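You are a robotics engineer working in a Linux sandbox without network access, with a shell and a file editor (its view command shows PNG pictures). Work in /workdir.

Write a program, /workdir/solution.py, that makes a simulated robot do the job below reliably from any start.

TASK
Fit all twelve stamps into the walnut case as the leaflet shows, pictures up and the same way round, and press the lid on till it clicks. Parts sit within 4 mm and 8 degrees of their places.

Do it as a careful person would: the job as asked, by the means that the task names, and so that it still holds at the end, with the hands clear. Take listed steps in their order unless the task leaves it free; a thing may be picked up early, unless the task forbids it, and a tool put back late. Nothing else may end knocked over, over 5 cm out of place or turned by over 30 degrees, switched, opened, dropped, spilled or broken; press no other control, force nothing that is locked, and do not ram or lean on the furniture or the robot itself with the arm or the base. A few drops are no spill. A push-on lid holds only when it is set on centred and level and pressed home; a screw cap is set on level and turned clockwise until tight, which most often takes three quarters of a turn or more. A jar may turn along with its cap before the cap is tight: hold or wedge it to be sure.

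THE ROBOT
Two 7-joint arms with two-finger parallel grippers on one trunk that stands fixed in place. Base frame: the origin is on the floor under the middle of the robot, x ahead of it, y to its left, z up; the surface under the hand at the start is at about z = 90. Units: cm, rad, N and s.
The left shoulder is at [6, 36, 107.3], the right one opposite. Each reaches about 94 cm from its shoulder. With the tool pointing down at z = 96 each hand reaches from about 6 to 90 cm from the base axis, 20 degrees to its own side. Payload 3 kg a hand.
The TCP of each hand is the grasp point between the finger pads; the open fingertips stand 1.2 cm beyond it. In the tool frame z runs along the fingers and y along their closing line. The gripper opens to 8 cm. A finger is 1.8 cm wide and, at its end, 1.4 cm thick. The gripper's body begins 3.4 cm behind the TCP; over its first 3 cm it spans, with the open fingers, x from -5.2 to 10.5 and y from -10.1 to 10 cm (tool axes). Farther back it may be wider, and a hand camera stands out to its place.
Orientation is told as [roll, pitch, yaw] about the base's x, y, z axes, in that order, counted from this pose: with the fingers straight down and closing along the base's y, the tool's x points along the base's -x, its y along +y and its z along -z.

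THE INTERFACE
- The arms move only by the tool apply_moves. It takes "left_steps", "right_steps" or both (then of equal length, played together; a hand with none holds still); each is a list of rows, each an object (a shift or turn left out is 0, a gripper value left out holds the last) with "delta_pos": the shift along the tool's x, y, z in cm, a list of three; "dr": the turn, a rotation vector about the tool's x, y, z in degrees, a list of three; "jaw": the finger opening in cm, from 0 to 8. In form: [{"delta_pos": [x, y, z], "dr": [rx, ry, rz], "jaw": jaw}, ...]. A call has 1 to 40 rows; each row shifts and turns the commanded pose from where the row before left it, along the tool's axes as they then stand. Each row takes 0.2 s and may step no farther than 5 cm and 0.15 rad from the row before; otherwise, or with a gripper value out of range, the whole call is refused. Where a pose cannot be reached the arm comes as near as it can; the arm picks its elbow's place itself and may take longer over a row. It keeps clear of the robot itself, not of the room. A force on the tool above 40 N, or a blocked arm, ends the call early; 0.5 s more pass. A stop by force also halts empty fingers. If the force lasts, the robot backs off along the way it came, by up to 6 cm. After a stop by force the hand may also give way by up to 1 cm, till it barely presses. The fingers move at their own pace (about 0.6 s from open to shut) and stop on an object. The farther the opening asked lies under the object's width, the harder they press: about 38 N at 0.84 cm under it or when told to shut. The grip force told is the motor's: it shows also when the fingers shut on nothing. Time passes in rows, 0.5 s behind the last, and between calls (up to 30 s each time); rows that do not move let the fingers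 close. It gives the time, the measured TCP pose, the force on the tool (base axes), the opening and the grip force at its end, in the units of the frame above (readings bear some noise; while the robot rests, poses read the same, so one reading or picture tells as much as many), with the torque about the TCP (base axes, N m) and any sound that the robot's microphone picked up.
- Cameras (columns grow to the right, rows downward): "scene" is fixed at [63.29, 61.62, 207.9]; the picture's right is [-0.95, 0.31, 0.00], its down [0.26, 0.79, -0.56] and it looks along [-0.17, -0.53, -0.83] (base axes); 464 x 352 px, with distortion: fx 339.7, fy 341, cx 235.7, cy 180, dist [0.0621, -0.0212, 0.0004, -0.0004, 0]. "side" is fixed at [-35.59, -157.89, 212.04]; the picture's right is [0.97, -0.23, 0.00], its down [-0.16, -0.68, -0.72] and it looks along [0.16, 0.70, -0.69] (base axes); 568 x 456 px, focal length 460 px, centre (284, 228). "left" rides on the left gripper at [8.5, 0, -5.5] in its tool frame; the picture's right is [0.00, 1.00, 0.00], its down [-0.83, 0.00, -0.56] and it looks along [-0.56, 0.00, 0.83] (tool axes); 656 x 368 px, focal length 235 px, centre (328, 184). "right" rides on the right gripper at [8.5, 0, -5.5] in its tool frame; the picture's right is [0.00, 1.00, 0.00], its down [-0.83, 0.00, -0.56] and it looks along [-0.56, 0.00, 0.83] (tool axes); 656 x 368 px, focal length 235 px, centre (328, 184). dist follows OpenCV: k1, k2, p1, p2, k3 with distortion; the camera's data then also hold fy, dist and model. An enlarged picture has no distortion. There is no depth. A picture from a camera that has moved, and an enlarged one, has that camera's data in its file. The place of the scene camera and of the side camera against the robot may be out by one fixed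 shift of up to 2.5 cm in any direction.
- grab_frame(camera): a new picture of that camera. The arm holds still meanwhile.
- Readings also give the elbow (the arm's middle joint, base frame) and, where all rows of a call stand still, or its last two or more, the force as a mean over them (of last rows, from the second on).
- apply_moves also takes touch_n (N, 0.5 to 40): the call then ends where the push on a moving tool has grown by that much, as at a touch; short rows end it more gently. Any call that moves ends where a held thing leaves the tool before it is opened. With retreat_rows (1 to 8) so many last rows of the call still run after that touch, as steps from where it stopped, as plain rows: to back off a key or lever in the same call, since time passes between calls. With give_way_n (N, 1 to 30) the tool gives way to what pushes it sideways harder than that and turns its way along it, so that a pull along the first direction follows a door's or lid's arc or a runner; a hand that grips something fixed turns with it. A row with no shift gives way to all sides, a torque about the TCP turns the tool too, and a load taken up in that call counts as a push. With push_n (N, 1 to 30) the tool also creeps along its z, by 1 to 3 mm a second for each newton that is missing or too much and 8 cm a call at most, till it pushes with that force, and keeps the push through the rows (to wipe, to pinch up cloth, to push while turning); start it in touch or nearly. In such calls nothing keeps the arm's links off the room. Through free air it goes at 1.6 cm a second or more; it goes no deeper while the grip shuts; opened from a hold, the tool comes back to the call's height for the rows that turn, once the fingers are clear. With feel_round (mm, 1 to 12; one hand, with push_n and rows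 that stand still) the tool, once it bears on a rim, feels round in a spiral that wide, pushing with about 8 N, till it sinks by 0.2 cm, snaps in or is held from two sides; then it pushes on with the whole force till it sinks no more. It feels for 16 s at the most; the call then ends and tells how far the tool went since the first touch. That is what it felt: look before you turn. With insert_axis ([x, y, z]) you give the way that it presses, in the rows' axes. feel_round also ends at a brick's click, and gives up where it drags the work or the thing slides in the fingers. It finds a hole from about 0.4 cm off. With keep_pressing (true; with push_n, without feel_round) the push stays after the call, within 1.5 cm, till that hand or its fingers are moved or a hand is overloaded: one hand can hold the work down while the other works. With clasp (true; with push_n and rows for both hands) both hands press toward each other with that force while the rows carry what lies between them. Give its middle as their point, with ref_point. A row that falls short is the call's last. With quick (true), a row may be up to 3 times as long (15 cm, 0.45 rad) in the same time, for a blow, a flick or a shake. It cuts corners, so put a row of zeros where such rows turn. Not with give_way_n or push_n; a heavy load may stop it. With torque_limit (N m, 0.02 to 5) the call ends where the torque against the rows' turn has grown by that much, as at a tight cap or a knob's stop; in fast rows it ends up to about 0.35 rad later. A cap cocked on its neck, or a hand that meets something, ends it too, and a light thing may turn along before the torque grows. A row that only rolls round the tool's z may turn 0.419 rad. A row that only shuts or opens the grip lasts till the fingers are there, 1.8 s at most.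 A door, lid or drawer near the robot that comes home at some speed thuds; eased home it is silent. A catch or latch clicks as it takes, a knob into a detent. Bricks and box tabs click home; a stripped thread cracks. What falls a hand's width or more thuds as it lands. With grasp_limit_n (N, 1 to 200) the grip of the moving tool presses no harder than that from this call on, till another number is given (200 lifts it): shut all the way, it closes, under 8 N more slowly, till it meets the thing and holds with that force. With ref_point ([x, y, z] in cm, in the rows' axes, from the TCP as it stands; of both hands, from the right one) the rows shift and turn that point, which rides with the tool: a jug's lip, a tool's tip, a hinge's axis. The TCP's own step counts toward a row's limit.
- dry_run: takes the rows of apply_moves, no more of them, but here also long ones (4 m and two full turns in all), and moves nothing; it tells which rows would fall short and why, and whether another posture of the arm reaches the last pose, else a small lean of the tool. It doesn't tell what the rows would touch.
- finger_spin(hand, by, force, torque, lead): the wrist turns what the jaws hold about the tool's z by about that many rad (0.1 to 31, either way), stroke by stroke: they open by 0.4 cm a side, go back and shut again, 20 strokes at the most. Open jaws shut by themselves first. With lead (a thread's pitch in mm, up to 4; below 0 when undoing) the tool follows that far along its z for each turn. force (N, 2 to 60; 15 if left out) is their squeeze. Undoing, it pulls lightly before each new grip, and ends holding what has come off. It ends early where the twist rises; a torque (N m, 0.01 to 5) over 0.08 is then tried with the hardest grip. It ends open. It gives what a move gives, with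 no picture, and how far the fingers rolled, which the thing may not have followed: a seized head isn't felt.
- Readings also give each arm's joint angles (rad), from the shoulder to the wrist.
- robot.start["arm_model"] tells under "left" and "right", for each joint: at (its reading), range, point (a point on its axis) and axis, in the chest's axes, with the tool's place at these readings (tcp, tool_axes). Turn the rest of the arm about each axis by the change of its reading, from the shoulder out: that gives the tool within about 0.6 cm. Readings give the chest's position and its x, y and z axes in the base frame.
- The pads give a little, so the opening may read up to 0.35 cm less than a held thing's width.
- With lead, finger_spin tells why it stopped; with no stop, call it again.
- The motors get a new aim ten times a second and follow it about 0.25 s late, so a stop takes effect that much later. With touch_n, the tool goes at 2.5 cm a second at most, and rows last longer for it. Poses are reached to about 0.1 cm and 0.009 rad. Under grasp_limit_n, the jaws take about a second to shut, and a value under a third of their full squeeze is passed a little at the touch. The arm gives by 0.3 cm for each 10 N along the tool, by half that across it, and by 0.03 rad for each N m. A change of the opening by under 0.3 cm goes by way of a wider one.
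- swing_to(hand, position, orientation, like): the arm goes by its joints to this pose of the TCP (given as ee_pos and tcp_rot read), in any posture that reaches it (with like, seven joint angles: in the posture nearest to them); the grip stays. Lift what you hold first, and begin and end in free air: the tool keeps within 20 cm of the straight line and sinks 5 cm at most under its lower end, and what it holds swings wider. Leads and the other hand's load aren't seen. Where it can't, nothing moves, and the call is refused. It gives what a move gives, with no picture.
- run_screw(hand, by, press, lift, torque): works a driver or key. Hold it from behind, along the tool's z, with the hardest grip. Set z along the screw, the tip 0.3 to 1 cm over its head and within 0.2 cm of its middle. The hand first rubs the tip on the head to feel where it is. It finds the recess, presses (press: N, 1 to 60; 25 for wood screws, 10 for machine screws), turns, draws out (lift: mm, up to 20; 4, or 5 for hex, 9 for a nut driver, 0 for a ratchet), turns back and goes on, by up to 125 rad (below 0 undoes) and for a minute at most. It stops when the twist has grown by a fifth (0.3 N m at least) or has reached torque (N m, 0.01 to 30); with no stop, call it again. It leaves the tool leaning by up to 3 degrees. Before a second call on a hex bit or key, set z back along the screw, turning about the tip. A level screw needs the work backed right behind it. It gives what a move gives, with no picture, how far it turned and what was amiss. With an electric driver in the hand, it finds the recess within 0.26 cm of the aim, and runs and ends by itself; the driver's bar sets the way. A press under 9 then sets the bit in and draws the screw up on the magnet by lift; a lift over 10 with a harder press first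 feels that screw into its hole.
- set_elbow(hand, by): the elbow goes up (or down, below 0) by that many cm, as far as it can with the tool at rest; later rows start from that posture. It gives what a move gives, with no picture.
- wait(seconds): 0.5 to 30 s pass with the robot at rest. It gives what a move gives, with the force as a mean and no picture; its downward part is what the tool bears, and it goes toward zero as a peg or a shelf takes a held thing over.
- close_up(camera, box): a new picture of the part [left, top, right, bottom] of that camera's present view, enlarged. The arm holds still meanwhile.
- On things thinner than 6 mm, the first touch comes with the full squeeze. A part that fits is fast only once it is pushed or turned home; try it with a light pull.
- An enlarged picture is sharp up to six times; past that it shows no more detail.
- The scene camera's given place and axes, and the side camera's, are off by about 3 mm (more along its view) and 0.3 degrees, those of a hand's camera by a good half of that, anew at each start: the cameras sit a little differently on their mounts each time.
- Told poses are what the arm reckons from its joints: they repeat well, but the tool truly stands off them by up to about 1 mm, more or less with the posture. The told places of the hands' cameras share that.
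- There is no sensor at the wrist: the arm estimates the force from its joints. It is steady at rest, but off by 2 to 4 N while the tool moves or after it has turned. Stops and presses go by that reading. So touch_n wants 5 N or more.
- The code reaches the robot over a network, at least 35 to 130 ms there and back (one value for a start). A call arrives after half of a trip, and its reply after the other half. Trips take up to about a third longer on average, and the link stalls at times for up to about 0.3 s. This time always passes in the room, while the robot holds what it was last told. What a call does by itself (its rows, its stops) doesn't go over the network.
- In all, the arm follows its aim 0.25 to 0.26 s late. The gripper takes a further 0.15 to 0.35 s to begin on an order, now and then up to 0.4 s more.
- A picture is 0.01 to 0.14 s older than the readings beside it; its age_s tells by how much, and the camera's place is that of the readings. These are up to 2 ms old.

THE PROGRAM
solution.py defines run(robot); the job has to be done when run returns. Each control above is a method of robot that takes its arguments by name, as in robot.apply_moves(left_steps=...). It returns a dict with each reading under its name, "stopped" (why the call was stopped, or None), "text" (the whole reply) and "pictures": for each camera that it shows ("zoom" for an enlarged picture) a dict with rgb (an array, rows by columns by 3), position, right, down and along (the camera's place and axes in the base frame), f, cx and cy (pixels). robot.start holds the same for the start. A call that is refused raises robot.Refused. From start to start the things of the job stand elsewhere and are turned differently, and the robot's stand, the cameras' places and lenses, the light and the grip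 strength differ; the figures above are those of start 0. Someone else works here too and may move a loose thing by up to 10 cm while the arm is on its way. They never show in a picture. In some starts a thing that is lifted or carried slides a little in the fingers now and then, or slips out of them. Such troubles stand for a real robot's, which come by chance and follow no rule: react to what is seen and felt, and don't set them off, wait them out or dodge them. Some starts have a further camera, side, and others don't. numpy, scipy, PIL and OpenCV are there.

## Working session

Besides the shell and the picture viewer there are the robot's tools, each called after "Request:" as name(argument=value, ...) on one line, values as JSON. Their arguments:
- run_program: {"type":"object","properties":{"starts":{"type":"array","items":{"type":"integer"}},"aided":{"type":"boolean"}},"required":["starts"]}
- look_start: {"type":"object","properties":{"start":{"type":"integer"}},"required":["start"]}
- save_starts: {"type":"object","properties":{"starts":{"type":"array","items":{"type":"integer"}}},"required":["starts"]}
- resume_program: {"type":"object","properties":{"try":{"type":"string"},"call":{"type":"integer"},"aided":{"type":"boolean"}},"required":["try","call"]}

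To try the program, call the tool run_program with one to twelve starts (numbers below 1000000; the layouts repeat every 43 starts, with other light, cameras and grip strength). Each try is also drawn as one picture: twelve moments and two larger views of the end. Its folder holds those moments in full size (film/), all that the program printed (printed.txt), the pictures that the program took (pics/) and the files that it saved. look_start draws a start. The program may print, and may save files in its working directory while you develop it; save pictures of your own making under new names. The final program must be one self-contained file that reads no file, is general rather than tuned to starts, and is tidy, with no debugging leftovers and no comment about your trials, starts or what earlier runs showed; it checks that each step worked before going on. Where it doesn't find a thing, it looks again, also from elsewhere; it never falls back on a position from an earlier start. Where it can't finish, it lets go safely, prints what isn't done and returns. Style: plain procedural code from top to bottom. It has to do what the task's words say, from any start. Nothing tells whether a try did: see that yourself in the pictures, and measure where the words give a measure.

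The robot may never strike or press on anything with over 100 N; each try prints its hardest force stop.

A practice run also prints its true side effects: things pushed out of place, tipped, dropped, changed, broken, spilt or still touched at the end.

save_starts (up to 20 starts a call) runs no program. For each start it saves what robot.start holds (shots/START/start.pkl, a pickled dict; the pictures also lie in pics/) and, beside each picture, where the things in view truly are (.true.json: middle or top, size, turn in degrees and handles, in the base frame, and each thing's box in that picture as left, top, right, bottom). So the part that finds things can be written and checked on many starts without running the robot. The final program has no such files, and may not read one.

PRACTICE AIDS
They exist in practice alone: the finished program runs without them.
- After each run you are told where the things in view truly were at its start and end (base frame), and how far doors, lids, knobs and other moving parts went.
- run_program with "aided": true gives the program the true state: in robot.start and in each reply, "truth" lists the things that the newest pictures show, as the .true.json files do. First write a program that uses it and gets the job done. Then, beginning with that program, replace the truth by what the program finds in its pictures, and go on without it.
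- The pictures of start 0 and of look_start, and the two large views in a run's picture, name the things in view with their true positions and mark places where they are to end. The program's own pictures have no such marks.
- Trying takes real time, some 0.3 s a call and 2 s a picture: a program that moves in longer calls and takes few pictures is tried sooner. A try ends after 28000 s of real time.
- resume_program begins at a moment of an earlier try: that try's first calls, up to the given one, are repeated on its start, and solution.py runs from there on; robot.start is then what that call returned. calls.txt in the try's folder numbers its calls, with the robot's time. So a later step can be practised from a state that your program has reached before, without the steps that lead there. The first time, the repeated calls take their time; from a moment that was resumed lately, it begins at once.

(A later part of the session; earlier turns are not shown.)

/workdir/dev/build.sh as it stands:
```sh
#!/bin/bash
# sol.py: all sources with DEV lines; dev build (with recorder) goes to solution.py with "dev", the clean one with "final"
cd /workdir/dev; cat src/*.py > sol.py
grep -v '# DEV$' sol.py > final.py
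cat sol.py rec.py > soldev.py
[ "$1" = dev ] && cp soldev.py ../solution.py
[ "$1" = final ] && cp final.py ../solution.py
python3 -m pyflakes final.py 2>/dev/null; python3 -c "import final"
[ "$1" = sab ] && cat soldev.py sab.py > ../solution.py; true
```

Request:
run_program(starts=[27,16,24,3], aided=true)

```text
start 27: the program ran to its end; ended at 470 s after 216 calls; force stops 0; side effects: none; picture: runs/039_start27/film.png
truly, at the start (base frame, cm): walnut stamp case middle [74.3, -6.8, 91.0], turned -74.0 degrees; house stamp middle [60.8, -22.2, 91.3], turned 179.0 degrees; bird stamp middle [80.4, -23.8, 91.3], turned 157.0 degrees; leaf stamp middle [61.6, -5.9, 91.3], turned 60.0 degrees; toadstool stamp middle [70.6, 25.7, 91.3], turned 106.0 degrees; cat stamp middle [80.6, 18.8, 91.3], turned -79.0 degrees; tree stamp middle [72.8, -30.5, 91.3], turned -91.0 degrees; heart stamp middle [68.3, -20.6, 91.3], turned 24.0 degrees; star stamp middle [82.7, -32.8, 91.3], turned 140.0 degrees; flower stamp middle [61.8, -16.1, 91.3], turned -83.0 degrees; cup stamp middle [69.3, 8.7, 91.3], turned 58.0 degrees; apple stamp middle [61.4, 19.4, 91.3], turned 41.0 degrees; cloud stamp middle [87.0, 26.3, 91.3], turned 164.0 degrees; stamp case lid middle [72.2, -48.9, 92.2], turned 73.0 degrees; pen barrel middle [75.0, -67.0, 95.5], turned -90.0 degrees
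truly, at the end (base frame, cm): walnut stamp case middle [74.3, -6.8, 91.0], turned -74.0 degrees; house stamp middle [60.8, -22.2, 91.3], turned 179.0 degrees; bird stamp middle [80.4, -23.8, 91.3], turned 157.0 degrees; leaf stamp middle [72.9, 10.8, 91.0], turned -1.0 degrees; toadstool stamp middle [64.1, -6.8, 91.3], turned 55.0 degrees; cat stamp middle [80.6, 18.8, 91.3], turned -79.0 degrees; tree stamp middle [72.8, -30.5, 91.3], turned -91.0 degrees; heart stamp middle [68.3, -20.6, 91.3], turned 24.0 degrees; star stamp middle [82.7, -32.8, 91.3], turned 140.0 degrees; flower stamp middle [61.8, -16.1, 91.3], turned -83.0 degrees; cup stamp middle [63.9, 7.1, 92.0], turned 62.0 degrees; apple stamp middle [69.1, 16.9, 91.0], turned -115.0 degrees; cloud stamp middle [68.7, 5.9, 91.3], turned 57.0 degrees; stamp case lid middle [72.2, -48.9, 92.2], turned 73.0 degrees; pen barrel middle [75.0, -67.0, 95.5], turned -90.0 degrees; ink refill middle [75.0, -79.0, 96.7], turned -90.0 degrees
truly, parts that move: left stock cupboard door turns from 0 (shut) to 108 (open) degrees: 0 at the start, 0 to 0 on the way, 0 at the end
real 348 cpu 106 packed 0 216 RIGHT cloud 0.6 UP {'at': [70.0, 5.0], 'true': 22, 'believed': 22, 'low': np.float64(89.89), 'lean': -14, 'touch': False, 'fz': 1.6, 'hold': True,

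start 16: the program ran to its end; ended at 462 s after 216 calls; force stops 0; side effects: none; picture: runs/039_start16/film.png
truly, at the start (base frame, cm): walnut stamp case middle [75.4, 5.0, 91.0], turned -89.0 degrees; house stamp middle [58.6, -12.7, 91.3], turned 77.0 degrees; bird stamp middle [72.7, -14.3, 91.3], turned -139.0 degrees; leaf stamp middle [69.1, 21.7, 91.3], turned -101.0 degrees; toadstool stamp middle [62.3, 5.5, 91.3], turned -110.0 degrees; cat stamp middle [81.6, 21.5, 91.3], turned -177.0 degrees; tree stamp middle [83.0, -34.9, 91.3], turned -31.0 degrees; heart stamp middle [81.8, -10.3, 91.3], turned 125.0 degrees; star stamp middle [90.9, -19.7, 91.3], turned -114.0 degrees; flower stamp middle [68.8, -21.1, 91.3], turned 82.0 degrees; cup stamp middle [61.2, 27.3, 91.3], turned 125.0 degrees; apple stamp middle [64.3, 11.0, 91.3], turned -101.0 degrees; cloud stamp middle [60.2, -0.1, 91.3], turned -32.0 degrees; stamp case lid middle [67.4, -35.6, 92.2], turned -14.0 degrees; pen barrel middle [75.0, -62.0, 95.5], turned -90.0 degrees
truly, at the end (base frame, cm): walnut stamp case middle [75.4, 5.0, 91.0], turned -89.0 degrees; house stamp middle [58.6, -12.7, 91.3], turned 77.0 degrees; bird stamp middle [72.7, -14.3, 91.3], turned -139.0 degrees; leaf stamp middle [65.1, 19.4, 91.3], turned -60.0 degrees; toadstool stamp middle [62.3, 5.5, 91.3], turned -110.0 degrees; cat stamp middle [81.6, 21.5, 91.3], turned -177.0 degrees; tree stamp middle [83.0, -34.9, 91.3], turned -31.0 degrees; heart stamp middle [59.5, -3.6, 91.0], turned 60.0 degrees; star stamp middle [90.9, -19.7, 91.3], turned -114.0 degrees; flower stamp middle [68.8, -21.1, 91.3], turned 82.0 degrees; cup stamp middle [68.9, -9.2, 91.3], turned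 64.0 degrees; apple stamp middle [64.3, 11.0, 91.3], turned -101.0 degrees; cloud stamp middle [64.8, 0.3, 91.0], turned -4.0 degrees; stamp case lid middle [67.4, -35.6, 92.2], turned -14.0 degrees; ink refill middle [75.0, -74.0, 96.7], turned -90.0 degrees; trim ring middle [75.0, -68.0, 94.0], turned -90.0 degrees
truly, parts that move: left stock cupboard door turns from 0 (shut) to 108 (open) degrees: 0 at the start, 0 to 0 on the way, 0 at the end
real 411 cpu 168 packed 0 216 RIGHT leaf 0.6 UP {'at': [66.0, 20.0], 'true': 22, 'believed': 22, 'low': np.float64(90.02), 'lean': -28, 'touch': False, 'fz': -1.1, 'hold': True

start 24: the program ran to its end; ended at 392 s after 186 calls; force stops 0; side effects: none; picture: runs/039_start24/film.png
truly, at the start (base frame, cm): walnut stamp case middle [79.0, -4.0, 91.0], turned -88.0 degrees; house stamp middle [61.5, -26.7, 91.3], turned 173.0 degrees; bird stamp middle [68.7, -1.1, 91.3], turned 65.0 degrees; leaf stamp middle [74.5, 16.6, 91.3], turned 153.0 degrees; toadstool stamp middle [58.9, -2.6, 91.3], turned 73.0 degrees; cat stamp middle [74.7, 9.3, 91.3], turned -177.0 degrees; tree stamp middle [75.9, -28.3, 91.3], turned -121.0 degrees; heart stamp middle [75.7, -18.1, 91.3], turned 91.0 degrees; star stamp middle [82.9, -26.0, 91.3], turned 41.0 degrees; flower stamp middle [80.9, -17.7, 91.3], turned -164.0 degrees; cup stamp middle [66.0, 6.5, 91.3], turned -102.0 degrees; apple stamp middle [66.8, 19.9, 91.3], turned 62.0 degrees; cloud stamp middle [60.9, -8.2, 91.3], turned -27.0 degrees; stamp case lid middle [86.5, -44.0, 92.2], turned 126.0 degrees
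truly, at the end (base frame, cm): walnut stamp case middle [79.0, -4.0, 91.0], turned -88.0 degrees; house stamp middle [61.5, -26.7, 91.3], turned 173.0 degrees; bird stamp middle [68.7, -1.1, 91.3], turned 65.0 degrees; leaf stamp middle [67.4, -18.8, 91.3], turned 58.0 degrees; toadstool stamp middle [68.3, -9.8, 91.0], turned 118.0 degrees; cat stamp middle [74.7, 9.3, 91.3], turned -177.0 degrees; tree stamp middle [64.6, -40.3, 91.0], turned -53.0 degrees; heart stamp middle [63.0, -1.9, 91.3], turned 120.0 degrees; star stamp middle [82.9, -26.0, 91.3], turned 41.0 degrees; flower stamp middle [80.9, -17.7, 91.3], turned -164.0 degrees; cup stamp middle [66.4, 8.5, 92.0], turned 60.0 degrees; apple stamp middle [66.8, 19.9, 91.3], turned 62.0 degrees; cloud stamp middle [72.3, 15.4, 91.0], turned 10.0 degrees; stamp case lid middle [86.5, -44.0, 92.2], turned 126.0 degrees; leaflet middle [97.9, -0.5, 103.3], turned -87.0 degrees
truly, parts that move: left stock cupboard door turns from 0 (shut) to 108 (open) degrees: 0 at the start, 0 to 0 on the way, 0 at the end
real 293 cpu 86 packed 0 186 RIGHT leaf 0.6 UP {'at': [66.0, -18.0], 'true': 22, 'believed': 18, 'low': np.float64(90.07), 'lean': -22, 'touch': False, 'fz': 0.1, 'hold': True

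start 3: the program ran to its end; ended at 372 s after 185 calls; force stops 0; side effects: none; picture: runs/039_start3/film.png
truly, at the start (base frame, cm): walnut stamp case middle [76.5, 3.8, 91.0], turned -99.0 degrees; house stamp middle [74.3, -22.9, 91.3], turned 41.0 degrees; bird stamp middle [62.5, -16.8, 91.3], turned 62.0 degrees; leaf stamp middle [78.2, 21.6, 91.3], turned -161.0 degrees; toadstool stamp middle [78.8, 27.7, 91.3], turned 175.0 degrees; cat stamp middle [72.3, 36.2, 91.3], turned -94.0 degrees; tree stamp middle [82.5, -16.0, 91.3], turned 89.0 degrees; heart stamp middle [63.9, -4.5, 91.3], turned 25.0 degrees; star stamp middle [70.0, -12.0, 91.3], turned 150.0 degrees; flower stamp middle [61.0, 8.6, 91.3], turned -134.0 degrees; cup stamp middle [86.0, 30.7, 91.3], turned 79.0 degrees; apple stamp middle [59.2, 30.1, 91.3], turned 93.0 degrees; cloud stamp middle [62.3, 22.0, 91.3], turned -165.0 degrees; stamp case lid middle [93.8, -29.5, 92.2], turned 8.0 degrees
truly, at the end (base frame, cm): walnut stamp case middle [76.5, 3.8, 91.0], turned -99.0 degrees; house stamp middle [74.3, -22.9, 91.3], turned 41.0 degrees; bird stamp middle [62.5, -16.8, 91.3], turned 62.0 degrees; leaf stamp middle [66.7, 20.8, 91.3], turned 1.0 degrees; toadstool stamp middle [62.6, -30.4, 91.3], turned -60.0 degrees; cat stamp middle [72.3, 36.2, 91.3], turned -94.0 degrees; tree stamp middle [82.5, -16.0, 91.3], turned 89.0 degrees; heart stamp middle [63.9, -4.5, 91.3], turned 25.0 degrees; star stamp middle [70.0, -12.0, 91.3], turned 150.0 degrees; flower stamp middle [61.0, 8.6, 91.3], turned -134.0 degrees; cup stamp middle [64.0, 2.7, 91.3], turned 60.0 degrees; apple stamp middle [63.8, -10.3, 91.0], turned 62.0 degrees; cloud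 stamp middle [67.0, 13.8, 91.0], turned 58.0 degrees; stamp case lid middle [93.8, -29.5, 92.2], turned 8.0 degrees; ink refill middle [75.0, -69.0, 96.7], turned -90.0 degrees; trim ring middle [75.0, -63.0, 94.0], turned -90.0 degrees
real 303 cpu 98 packed 0 185 RIGHT leaf 0.6 UP {'at': [67.0, 22.0], 'true': 22, 'believed': 22, 'low': np.float64(90.09), 'lean': -14, 'touch': False, 'fz': -2.0, 'hold': True
```

```bash
cd /workdir; (cd dev; ./build.sh final); grep -h "RIGHT\|LOST" runs/039*/dev.txt | sed "s/np.float64//; s/[{}',()]//g; s/hold: True //; s/ 0.6 / /; s/fz: [-0-9.]* //" | awk '{$1="";print}' | sort -k3,3 | cut -c7-150; grep "STOP\|SOUND" runs/039*/dev.txt | cut -c10-100
```

```text
 cloud FAIL at: [65.0 -1.0] true: 34 believed: 19 low: 90.05 lean: -21 touch: False w: 3.84 opened: 90
 heart FAIL at: [63.0 -6.0] true: 22 believed: 22 low: 90.41 lean: 48 touch: False w: 3.83 opened: 90
 cloud UP at: [70.0 5.0] true: 22 believed: 22 low: 89.89 lean: -14 touch: False w: 3.81 opened: 0
 cup UP at: [65.0 2.0] true: 34 believed: 34 low: 90.07 lean: -36 touch: False w: 5.83 opened: 0
 cup UP at: [66.0 9.0] true: 34 believed: 34 low: 90.1 lean: -26 touch: False w: 5.81 opened: 0
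 cup UP at: [68.0 -9.0] true: 34 believed: 34 low: 90.02 lean: -36 touch: False w: 5.81 opened: 0
 cup UP at: [68.0 8.0] true: 34 believed: 34 low: 89.95 lean: -36 touch: False w: 5.81 opened: 0
 cup UP at: [75.0 20.0] true: 34 believed: 34 low: 89.99 lean: -26 touch: False w: 5.83 opened: 0
 heart UP at: [62.0 -0.0] true: 34 believed: 34 low: 90.04 lean: -26 touch: False w: 1.84 opened: 0
 leaf UP at: [62.0 -8.0] true: 22 believed: 22 low: 90.06 lean: -14 touch: False w: 5.81 opened: 0
 leaf UP at: [66.0 -18.0] true: 22 believed: 18 low: 90.07 lean: -22 touch: False w: 5.81 opened: 0
 leaf UP at: [66.0 19.0] true: 22 believed: 12 low: 90.29 lean: -14 touch: True w: 5.81 opened: 0
 leaf UP at: [66.0 20.0] true: 22 believed: 22 low: 90.02 lean: -28 touch: False w: 5.81 opened: 0
 leaf UP at: [67.0 22.0] true: 22 believed: 22 low: 90.09 lean: -14 touch: False w: 5.83 opened: 0
 toadstool UP at: [62.0 -29.0] true: 22 believed: 22 low: 90.05 lean: 48 touch: False w: 3.83 opened: 0
 toadstool UP at: [62.0 -5.0] true: 34 believed: 34 low: 90.38 lean: -36 touch: False w: 1.82 opened: 0
start16/dev.txt: 73   STOP stopped in row 10 (left hand): the force on the tool changed by 
```

```bash
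cd /workdir; cp -r dev/src dev/keep/src039; cmp solution.py dev/final.py && grep -c DEV solution.py
```

```text
0
```

Request:
run_program(starts=[32363,31802,35157,780,1643,16699,43001,50])

```text
start 32363: the program ran to its end; ended at 497 s after 316 calls; force stops 0; side effects: none; picture: runs/040_start32363/film.png
truly, at the start (base frame, cm): walnut stamp case middle [74.3, -6.8, 91.0], turned -74.0 degrees; house stamp middle [60.8, -22.2, 91.3], turned 179.0 degrees; bird stamp middle [80.4, -23.8, 91.3], turned 157.0 degrees; leaf stamp middle [61.6, -5.9, 91.3], turned 60.0 degrees; toadstool stamp middle [70.6, 25.7, 91.3], turned 106.0 degrees; cat stamp middle [80.6, 18.8, 91.3], turned -79.0 degrees; tree stamp middle [72.8, -30.5, 91.3], turned -91.0 degrees; heart stamp middle [68.3, -20.6, 91.3], turned 24.0 degrees; star stamp middle [82.7, -32.8, 91.3], turned 140.0 degrees; flower stamp middle [61.8, -16.1, 91.3], turned -83.0 degrees; cup stamp middle [69.3, 8.7, 91.3], turned 58.0 degrees; apple stamp middle [61.4, 19.4, 91.3], turned 41.0 degrees; cloud stamp middle [87.0, 26.3, 91.3], turned 164.0 degrees; stamp case lid middle [72.2, -48.9, 92.2], turned 73.0 degrees
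truly, at the end (base frame, cm): walnut stamp case middle [74.6, -6.7, 91.0], turned -74.0 degrees; house stamp middle [76.2, -1.0, 91.9], turned -74.0 degrees; bird stamp middle [77.5, -5.7, 91.9], turned -74.0 degrees; leaf stamp middle [79.9, -10.4, 91.9], turned -74.0 degrees; toadstool stamp middle [76.5, -9.4, 91.9], turned -74.0 degrees; cat stamp middle [77.4, -12.2, 91.9], turned -74.0 degrees; tree stamp middle [70.8, -0.4, 91.9], turned -74.0 degrees; heart stamp middle [73.6, -2.7, 91.9], turned -74.0 degrees; star stamp middle [74.7, -6.7, 91.9], turned -74.0 degrees; flower stamp middle [70.7, -3.5, 91.9], turned -74.0 degrees; cup stamp middle [72.1, -8.3, 91.9], turned -74.0 degrees; apple stamp middle [74.5, -13.0, 91.9], turned -73.0 degrees; cloud stamp middle [72.4, -13.4, 91.9], turned -74.0 degrees; stamp case lid middle [74.6, -6.7, 93.6], turned 106.0 degrees; pen barrel middle [75.0, -67.0, 95.5], turned -90.0 degrees; pen parts block middle [75.0, -73.0, 92.2], turned -90.0 degrees
truly, parts that move: right stock cupboard door turns from 0 (shut) to 108 (open) degrees: 0 at the start, 0 to 0 on the way, 0 at the end; left stock cupboard door turns from 0 (shut) to 108 (open) degrees: 0 at the start, 0 to 0 on the way, 0 at the end
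The cat has slipped out of the fingers.
All twelve stamps are in their places and the lid has clicked.

start 31802: the program ran to its end; ended at 454 s after 272 calls; force stops 0; side effects: none; picture: runs/040_start31802/film.png
truly, at the start (base frame, cm): walnut stamp case middle [78.3, -3.6, 91.0], turned -90.0 degrees; house stamp middle [79.2, -16.7, 91.3], turned -13.0 degrees; bird stamp middle [70.6, -20.5, 91.3], turned 163.0 degrees; leaf stamp middle [71.9, 21.8, 91.3], turned 1.0 degrees; toadstool stamp middle [60.3, 14.8, 91.3], turned 82.0 degrees; cat stamp middle [84.0, 24.9, 91.3], turned 58.0 degrees; tree stamp middle [82.6, -23.3, 91.3], turned 127.0 degrees; heart stamp middle [63.1, -28.6, 91.3], turned -87.0 degrees; star stamp middle [61.8, 0.0, 91.3], turned -81.0 degrees; flower stamp middle [82.0, -30.3, 91.3], turned 57.0 degrees; cup stamp middle [83.2, 11.4, 91.3], turned -140.0 degrees; apple stamp middle [59.4, -7.0, 91.3], turned -62.0 degrees; cloud stamp middle [61.0, 8.0, 91.3], turned -105.0 degrees; stamp case lid middle [76.8, -49.6, 92.2], turned -53.0 degrees
truly, at the end (base frame, cm): walnut stamp case middle [78.6, -3.4, 91.0], turned -90.0 degrees; house stamp middle [81.7, 1.7, 91.9], turned -90.0 degrees; bird stamp middle [81.7, -3.2, 91.9], turned -90.0 degrees; leaf stamp middle [82.6, -8.4, 91.9], turned -90.0 degrees; toadstool stamp middle [79.7, -6.5, 91.9], turned -90.0 degrees; cat stamp middle [79.7, -9.4, 91.9], turned -90.0 degrees; tree stamp middle [76.7, 3.7, 91.9], turned -90.0 degrees; heart stamp middle [78.7, 0.8, 91.9], turned -90.0 degrees; star stamp middle [78.7, -3.4, 91.9], turned -90.0 degrees; flower stamp middle [75.7, 0.8, 91.9], turned -90.0 degrees; cup stamp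 middle [75.8, -4.1, 91.9], turned -90.0 degrees; apple stamp middle [76.7, -9.4, 91.9], turned -90.0 degrees; cloud stamp middle [74.7, -9.4, 91.9], turned -90.0 degrees; stamp case lid middle [78.6, -3.4, 93.6], turned -90.0 degrees; pen barrel middle [75.0, -67.0, 95.5], turned -90.0 degrees; ink refill middle [75.0, -79.0, 96.7], turned -90.0 degrees
truly, parts that move: left stock cupboard door turns from 0 (shut) to 108 (open) degrees: 0 at the start, 0 to 0 on the way, 0 at the end
The house has slipped out of the fingers.
All twelve stamps are in their places and the lid has clicked.

start 35157: the program ran to its end; ended at 428 s after 262 calls; force stops 0; side effects: none; picture: runs/040_start35157/film.png
truly, at the start (base frame, cm): walnut stamp case middle [75.0, -20.1, 91.0], turned -72.0 degrees; house stamp middle [92.7, -44.8, 91.3], turned 124.0 degrees; bird stamp middle [84.8, -39.0, 91.3], turned -81.0 degrees; leaf stamp middle [75.0, -2.9, 91.3], turned 112.0 degrees; toadstool stamp middle [84.0, -5.9, 91.3], turned 78.0 degrees; cat stamp middle [78.7, 8.1, 91.3], turned 24.0 degrees; tree stamp middle [77.5, -40.2, 91.3], turned 154.0 degrees; heart stamp middle [70.1, -42.1, 91.3], turned 30.0 degrees; star stamp middle [62.3, -31.3, 91.3], turned -126.0 degrees; flower stamp middle [68.1, -2.2, 91.3], turned 42.0 degrees; cup stamp middle [62.0, -16.4, 91.3], turned 66.0 degrees; apple stamp middle [62.3, -4.1, 91.3], turned 97.0 degrees; cloud stamp middle [83.1, 0.3, 91.3], turned -45.0 degrees; stamp case lid middle [70.2, -56.6, 92.2], turned -174.0 degrees
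truly, at the end (base frame, cm): walnut stamp case middle [75.0, -19.9, 91.0], turned -72.0 degrees; house stamp middle [76.3, -14.1, 91.9], turned -72.0 degrees; bird stamp middle [77.9, -18.8, 91.9], turned -72.0 degrees; leaf stamp middle [80.4, -23.5, 91.9], turned -72.0 degrees; toadstool stamp middle [77.1, -22.5, 91.9], turned -72.0 degrees; cat stamp middle [78.0, -25.3, 91.9], turned -72.0 degrees; tree stamp middle [70.9, -13.8, 91.9], turned -72.0 degrees; heart stamp middle [73.8, -16.0, 91.9], turned -73.0 degrees; star stamp middle [75.1, -19.9, 91.9], turned -72.0 degrees; flower stamp middle [70.8, -16.9, 91.9], turned -72.0 degrees; cup stamp middle [72.6, -21.5, 91.9], turned -72.0 degrees; apple stamp middle [75.2, -26.2, 91.9], turned -72.0 degrees; cloud stamp middle [73.1, -26.7, 91.9], turned -72.0 degrees; stamp case lid middle [75.0, -19.9, 93.6], turned -72.0 degrees; pen barrel middle [75.0, -77.0, 95.5], turned -90.0 degrees; pen parts block middle [75.0, -83.0, 92.2], turned -90.0 degrees
truly, parts that move: left stock cupboard door turns from 0 (shut) to 108 (open) degrees: 0 at the start, 0 to 0 on the way, 0 at the end
The leaf has slipped out of the fingers.
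All twelve stamps are in their places and the lid has clicked.

start 780: the program ran to its end; ended at 451 s after 267 calls; force stops 0; side effects: none; picture: runs/040_start780/film.png
truly, at the start (base frame, cm): walnut stamp case middle [75.3, 15.5, 91.0], turned -87.0 degrees; house stamp middle [59.1, 0.8, 91.3], turned 69.0 degrees; bird stamp middle [61.3, 18.5, 91.3], turned -47.0 degrees; leaf stamp middle [93.5, 43.9, 91.3], turned 18.0 degrees; toadstool stamp middle [72.9, 33.2, 91.3], turned 94.0 degrees; cat stamp middle [77.8, 40.6, 91.3], turned -26.0 degrees; tree stamp middle [60.4, -23.1, 91.3], turned -128.0 degrees; heart stamp middle [66.7, 2.4, 91.3], turned 3.0 degrees; star stamp middle [75.7, -4.8, 91.3], turned -113.0 degrees; flower stamp middle [64.1, 26.2, 91.3], turned 148.0 degrees; cup stamp middle [64.0, 44.7, 91.3], turned 90.0 degrees; apple stamp middle [57.0, 25.3, 91.3], turned -84.0 degrees; cloud stamp middle [61.2, 11.4, 91.3], turned -6.0 degrees; stamp case lid middle [75.3, -25.7, 92.2], turned -126.0 degrees
truly, at the end (base frame, cm): walnut stamp case middle [75.5, 15.6, 91.0], turned -87.0 degrees; house stamp middle [78.3, 20.9, 91.9], turned -87.0 degrees; bird stamp middle [78.6, 15.9, 91.9], turned -87.0 degrees; leaf stamp middle [79.8, 10.8, 91.9], turned -87.0 degrees; toadstool stamp middle [76.8, 12.6, 91.9], turned -86.0 degrees; cat stamp middle [76.9, 9.6, 91.9], turned -87.0 degrees; tree stamp middle [73.2, 22.6, 91.9], turned -87.0 degrees; heart stamp middle [75.4, 19.8, 91.9], turned -88.0 degrees; star stamp middle [75.6, 15.6, 91.9], turned -87.0 degrees; flower stamp middle [72.4, 19.7, 91.9], turned -87.0 degrees; cup stamp middle [72.7, 14.6, 91.9], turned -87.0 degrees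; apple stamp middle [74.0, 9.6, 91.9], turned -87.0 degrees; cloud stamp middle [72.0, 9.6, 91.9], turned -87.0 degrees; stamp case lid middle [75.5, 15.6, 93.6], turned -87.0 degrees; ink refill middle [75.0, -59.0, 96.7], turned -90.0 degrees; trim ring middle [75.0, -53.0, 94.0], turned -90.0 degrees
truly, parts that move: top drawer slides from 0 (shut) to 475 (open) mm: 0 at the start, 0 to 0 on the way, 0 at the end
The flower has slipped out of the fingers.
All twelve stamps are in their places and the lid has clicked.

start 1643: the program ran to its end; ended at 458 s after 275 calls; force stops 0; side effects: none; picture: runs/040_start1643/film.png
truly, at the start (base frame, cm): walnut stamp case middle [76.9, -7.4, 91.0], turned -79.0 degrees; house stamp middle [68.6, -49.3, 91.3], turned -148.0 degrees; bird stamp middle [64.8, -28.1, 91.3], turned 120.0 degrees; leaf stamp middle [78.8, 7.5, 91.3], turned 25.0 degrees; toadstool stamp middle [63.6, 5.0, 91.3], turned -170.0 degrees; cat stamp middle [75.1, 16.1, 91.3], turned 32.0 degrees; tree stamp middle [77.9, -34.2, 91.3], turned 79.0 degrees; heart stamp middle [62.9, -17.4, 91.3], turned -101.0 degrees; star stamp middle [67.1, -38.1, 91.3], turned 93.0 degrees; flower stamp middle [61.2, -10.1, 91.3], turned -75.0 degrees; cup stamp middle [67.3, 16.9, 91.3], turned 134.0 degrees; apple stamp middle [65.6, -3.0, 91.3], turned 92.0 degrees; cloud stamp middle [93.2, 24.8, 91.3], turned 127.0 degrees; stamp case lid middle [84.2, -47.8, 92.2], turned -91.0 degrees
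truly, at the end (base frame, cm): walnut stamp case middle [77.0, -7.1, 91.0], turned -80.0 degrees; house stamp middle [79.2, -1.6, 91.9], turned -80.0 degrees; bird stamp middle [80.0, -6.5, 91.9], turned -80.0 degrees; leaf stamp middle [81.9, -11.4, 91.9], turned -80.0 degrees; toadstool stamp middle [78.7, -10.0, 91.9], turned -80.0 degrees; cat stamp middle [79.2, -12.9, 91.9], turned -80.0 degrees; tree stamp middle [73.9, -0.5, 91.9], turned -80.0 degrees; heart stamp middle [76.4, -3.1, 91.9], turned -81.0 degrees; star stamp middle [77.2, -7.0, 91.9], turned -81.0 degrees; flower stamp middle [73.5, -3.5, 91.9], turned -80.0 degrees; cup stamp middle [74.3, -8.4, 91.9], turned -80.0 degrees; apple stamp middle [76.3, -13.3, 91.9], turned -80.0 degrees; cloud stamp middle [74.2, -13.6, 91.9], turned -80.0 degrees; stamp case lid middle [77.0, -7.1, 93.6], turned -80.0 degrees; pen barrel middle [75.0, -67.0, 95.5], turned -90.0 degrees; pen parts block middle [75.0, -73.0, 92.2], turned -90.0 degrees
truly, parts that move: left stock cupboard door turns from 0 (shut) to 108 (open) degrees: 0 at the start, 0 to 0 on the way, 0 at the end
The tree has slipped out of the fingers.
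The toadstool has slipped out of the fingers.
All twelve stamps are in their places and the lid has clicked.

start 16699: the program ran to its end; ended at 440 s after 282 calls; force stops 0; side effects: none; picture: runs/040_start16699/film.png
truly, at the start (base frame, cm): walnut stamp case middle [77.4, 6.3, 91.0], turned -107.0 degrees; house stamp middle [92.4, -24.1, 91.3], turned 108.0 degrees; bird stamp middle [66.5, -14.1, 91.3], turned 5.0 degrees; leaf stamp middle [60.5, 9.5, 91.3], turned 80.0 degrees; toadstool stamp middle [59.6, 20.2, 91.3], turned -46.0 degrees; cat stamp middle [68.9, 20.3, 91.3], turned -103.0 degrees; tree stamp middle [62.9, -4.2, 91.3], turned -134.0 degrees; heart stamp middle [60.8, -19.8, 91.3], turned 114.0 degrees; star stamp middle [74.7, -41.7, 91.3], turned -93.0 degrees; flower stamp middle [77.1, -8.8, 91.3], turned -178.0 degrees; cup stamp middle [65.2, 32.9, 91.3], turned -51.0 degrees; apple stamp middle [58.3, 29.3, 91.3], turned -101.0 degrees; cloud stamp middle [65.8, 3.3, 91.3], turned 67.0 degrees; stamp case lid middle [69.5, -30.5, 92.2], turned 0.0 degrees; pen barrel middle [75.0, -57.0, 95.5], turned -90.0 degrees
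truly, at the end (base frame, cm): walnut stamp case middle [77.5, 6.2, 91.0], turned -106.0 degrees; house stamp middle [81.9, 10.1, 91.9], turned -106.0 degrees; bird stamp middle [80.5, 5.4, 91.9], turned -107.0 degrees; leaf stamp middle [80.0, 0.1, 91.9], turned -106.0 degrees; toadstool stamp middle [77.8, 3.0, 91.9], turned -107.0 degrees; cat stamp middle [76.9, 0.0, 91.9], turned -107.0 degrees; tree stamp middle [77.7, 13.5, 91.9], turned -106.0 degrees; heart stamp middle [78.8, 10.1, 91.9], turned -106.0 degrees; star stamp middle [77.7, 6.1, 91.9], turned -107.0 degrees; flower stamp middle [76.0, 10.9, 91.9], turned -106.0 degrees; cup stamp middle [74.5, 6.2, 91.9], turned -106.0 degrees; apple stamp middle [74.1, 0.8, 91.9], turned -107.0 degrees; cloud stamp middle [72.0, 1.6, 91.9], turned -106.0 degrees; stamp case lid middle [77.5, 6.2, 93.6], turned 73.0 degrees; ink refill middle [75.0, -69.0, 96.7], turned -90.0 degrees; trim ring middle [75.0, -63.0, 94.0], turned -90.0 degrees
The cup has slipped out of the fingers.
All twelve stamps are in their places and the lid has clicked.

start 43001: the program ran to its end; ended at 442 s after 246 calls; force stops 0; side effects: none; picture: runs/040_start43001/film.png
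truly, at the start (base frame, cm): walnut stamp case middle [76.0, 8.7, 91.0], turned -77.0 degrees; house stamp middle [80.8, -8.7, 91.3], turned 71.0 degrees; bird stamp middle [64.4, 16.3, 91.3], turned 15.0 degrees; leaf stamp middle [72.2, 35.6, 91.3], turned 119.0 degrees; toadstool stamp middle [74.2, 42.5, 91.3], turned 125.0 degrees; cat stamp middle [70.0, 26.3, 91.3], turned 35.0 degrees; tree stamp middle [63.1, -29.0, 91.3], turned -164.0 degrees; heart stamp middle [73.6, -5.4, 91.3], turned -103.0 degrees; star stamp middle [95.7, -18.9, 91.3], turned -161.0 degrees; flower stamp middle [66.9, -15.2, 91.3], turned -17.0 degrees; cup stamp middle [84.0, 40.1, 91.3], turned 49.0 degrees; apple stamp middle [58.4, 15.5, 91.3], turned 119.0 degrees; cloud stamp middle [61.4, 22.5, 91.3], turned 37.0 degrees; stamp case lid middle [82.5, -36.6, 92.2], turned -63.0 degrees; leaflet middle [97.8, 10.6, 103.3], turned -89.0 degrees
truly, at the end (base frame, cm): walnut stamp case middle [76.2, 8.8, 91.0], turned -77.0 degrees; house stamp middle [78.1, 14.5, 91.9], turned -77.0 degrees; bird stamp middle [79.2, 9.6, 91.9], turned -77.0 degrees; leaf stamp middle [81.3, 4.8, 91.9], turned -78.0 degrees; toadstool stamp middle [78.0, 6.1, 91.9], turned -78.0 degrees; cat stamp middle [78.6, 3.1, 91.9], turned -77.0 degrees; tree stamp middle [72.7, 15.3, 91.9], turned -77.0 degrees; heart stamp middle [75.4, 12.9, 91.9], turned -77.0 degrees; star stamp middle [76.3, 8.9, 91.9], turned -77.0 degrees; flower stamp middle [72.5, 12.3, 91.9], turned -77.0 degrees; cup stamp middle [73.5, 7.5, 91.9], turned -77.0 degrees; apple stamp middle [75.7, 2.5, 91.9], turned -77.0 degrees; cloud stamp middle [73.6, 2.2, 91.9], turned -78.0 degrees; stamp case lid middle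 [76.2, 8.8, 93.6], turned -77.0 degrees; ink refill middle [75.0, -64.0, 96.7], turned -90.0 degrees; trim ring middle [75.0, -58.0, 94.0], turned -90.0 degrees
All twelve stamps are in their places and the lid has clicked.

start 50: the program ran to its end; ended at 458 s after 268 calls; force stops 0; side effects: none; picture: runs/040_start50/film.png
truly, at the start (base frame, cm): walnut stamp case middle [79.9, 11.4, 91.0], turned -91.0 degrees; house stamp middle [64.3, -18.8, 91.3], turned 127.0 degrees; bird stamp middle [60.4, -1.6, 91.3], turned -13.0 degrees; leaf stamp middle [60.4, 36.7, 91.3], turned -103.0 degrees; toadstool stamp middle [80.4, 27.1, 91.3], turned -143.0 degrees; cat stamp middle [68.1, 30.5, 91.3], turned 178.0 degrees; tree stamp middle [69.5, -9.0, 91.3], turned 33.0 degrees; heart stamp middle [62.2, 4.7, 91.3], turned -73.0 degrees; star stamp middle [74.7, -19.3, 91.3], turned -109.0 degrees; flower stamp middle [74.1, 24.0, 91.3], turned -88.0 degrees; cup stamp middle [79.2, -7.1, 91.3], turned 83.0 degrees; apple stamp middle [67.6, 11.8, 91.3], turned -141.0 degrees; cloud stamp middle [89.4, 41.6, 91.3], turned 174.0 degrees; stamp case lid middle [94.3, -28.0, 92.2], turned -172.0 degrees
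truly, at the end (base frame, cm): walnut stamp case middle [80.1, 11.4, 91.0], turned -91.0 degrees; house stamp middle [83.2, 16.5, 91.9], turned -91.0 degrees; bird stamp middle [83.1, 11.5, 91.9], turned -91.0 degrees; leaf stamp middle [84.1, 6.5, 91.9], turned -91.0 degrees; toadstool stamp middle [81.2, 8.3, 91.9], turned -91.0 degrees; cat stamp middle [81.2, 5.3, 91.9], turned -91.0 degrees; tree stamp middle [78.3, 18.5, 91.9], turned -91.0 degrees; heart stamp middle [80.3, 15.4, 91.9], turned -90.0 degrees; star stamp middle [80.2, 11.4, 91.9], turned -91.0 degrees; flower stamp middle [77.2, 15.6, 91.9], turned -91.0 degrees; cup stamp middle [77.2, 10.6, 91.9], turned -91.0 degrees; apple stamp middle [78.2, 5.4, 91.9], turned -91.0 degrees; cloud stamp middle [76.2, 5.6, 91.9], turned -91.0 degrees; stamp case lid middle [80.1, 11.4, 93.6], turned -91.0 degrees; ink refill middle [75.0, -64.0, 96.7], turned -90.0 degrees; trim ring middle [75.0, -58.0, 94.0], turned -90.0 degrees
The leaf has slipped out of the fingers.
The tree has slipped out of the fingers.
All twelve stamps are in their places and the lid has clicked.
```

```bash
cd /workdir; grep -n -i "trial\|debug\|truth\|layout\|earlier\|pickle\|imwrite\|open(" solution.py; grep -n "print(" solution.py; awk 'length>120' solution.py | wc -l; cmp solution.py dev/final.py && echo same
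```

```text
1200:        print(f"The {job.held} has slipped out of the fingers.")
1555:    print("Not done: " + undone if undone else "All twelve stamps are in their places and the lid has clicked.")
0
same
```

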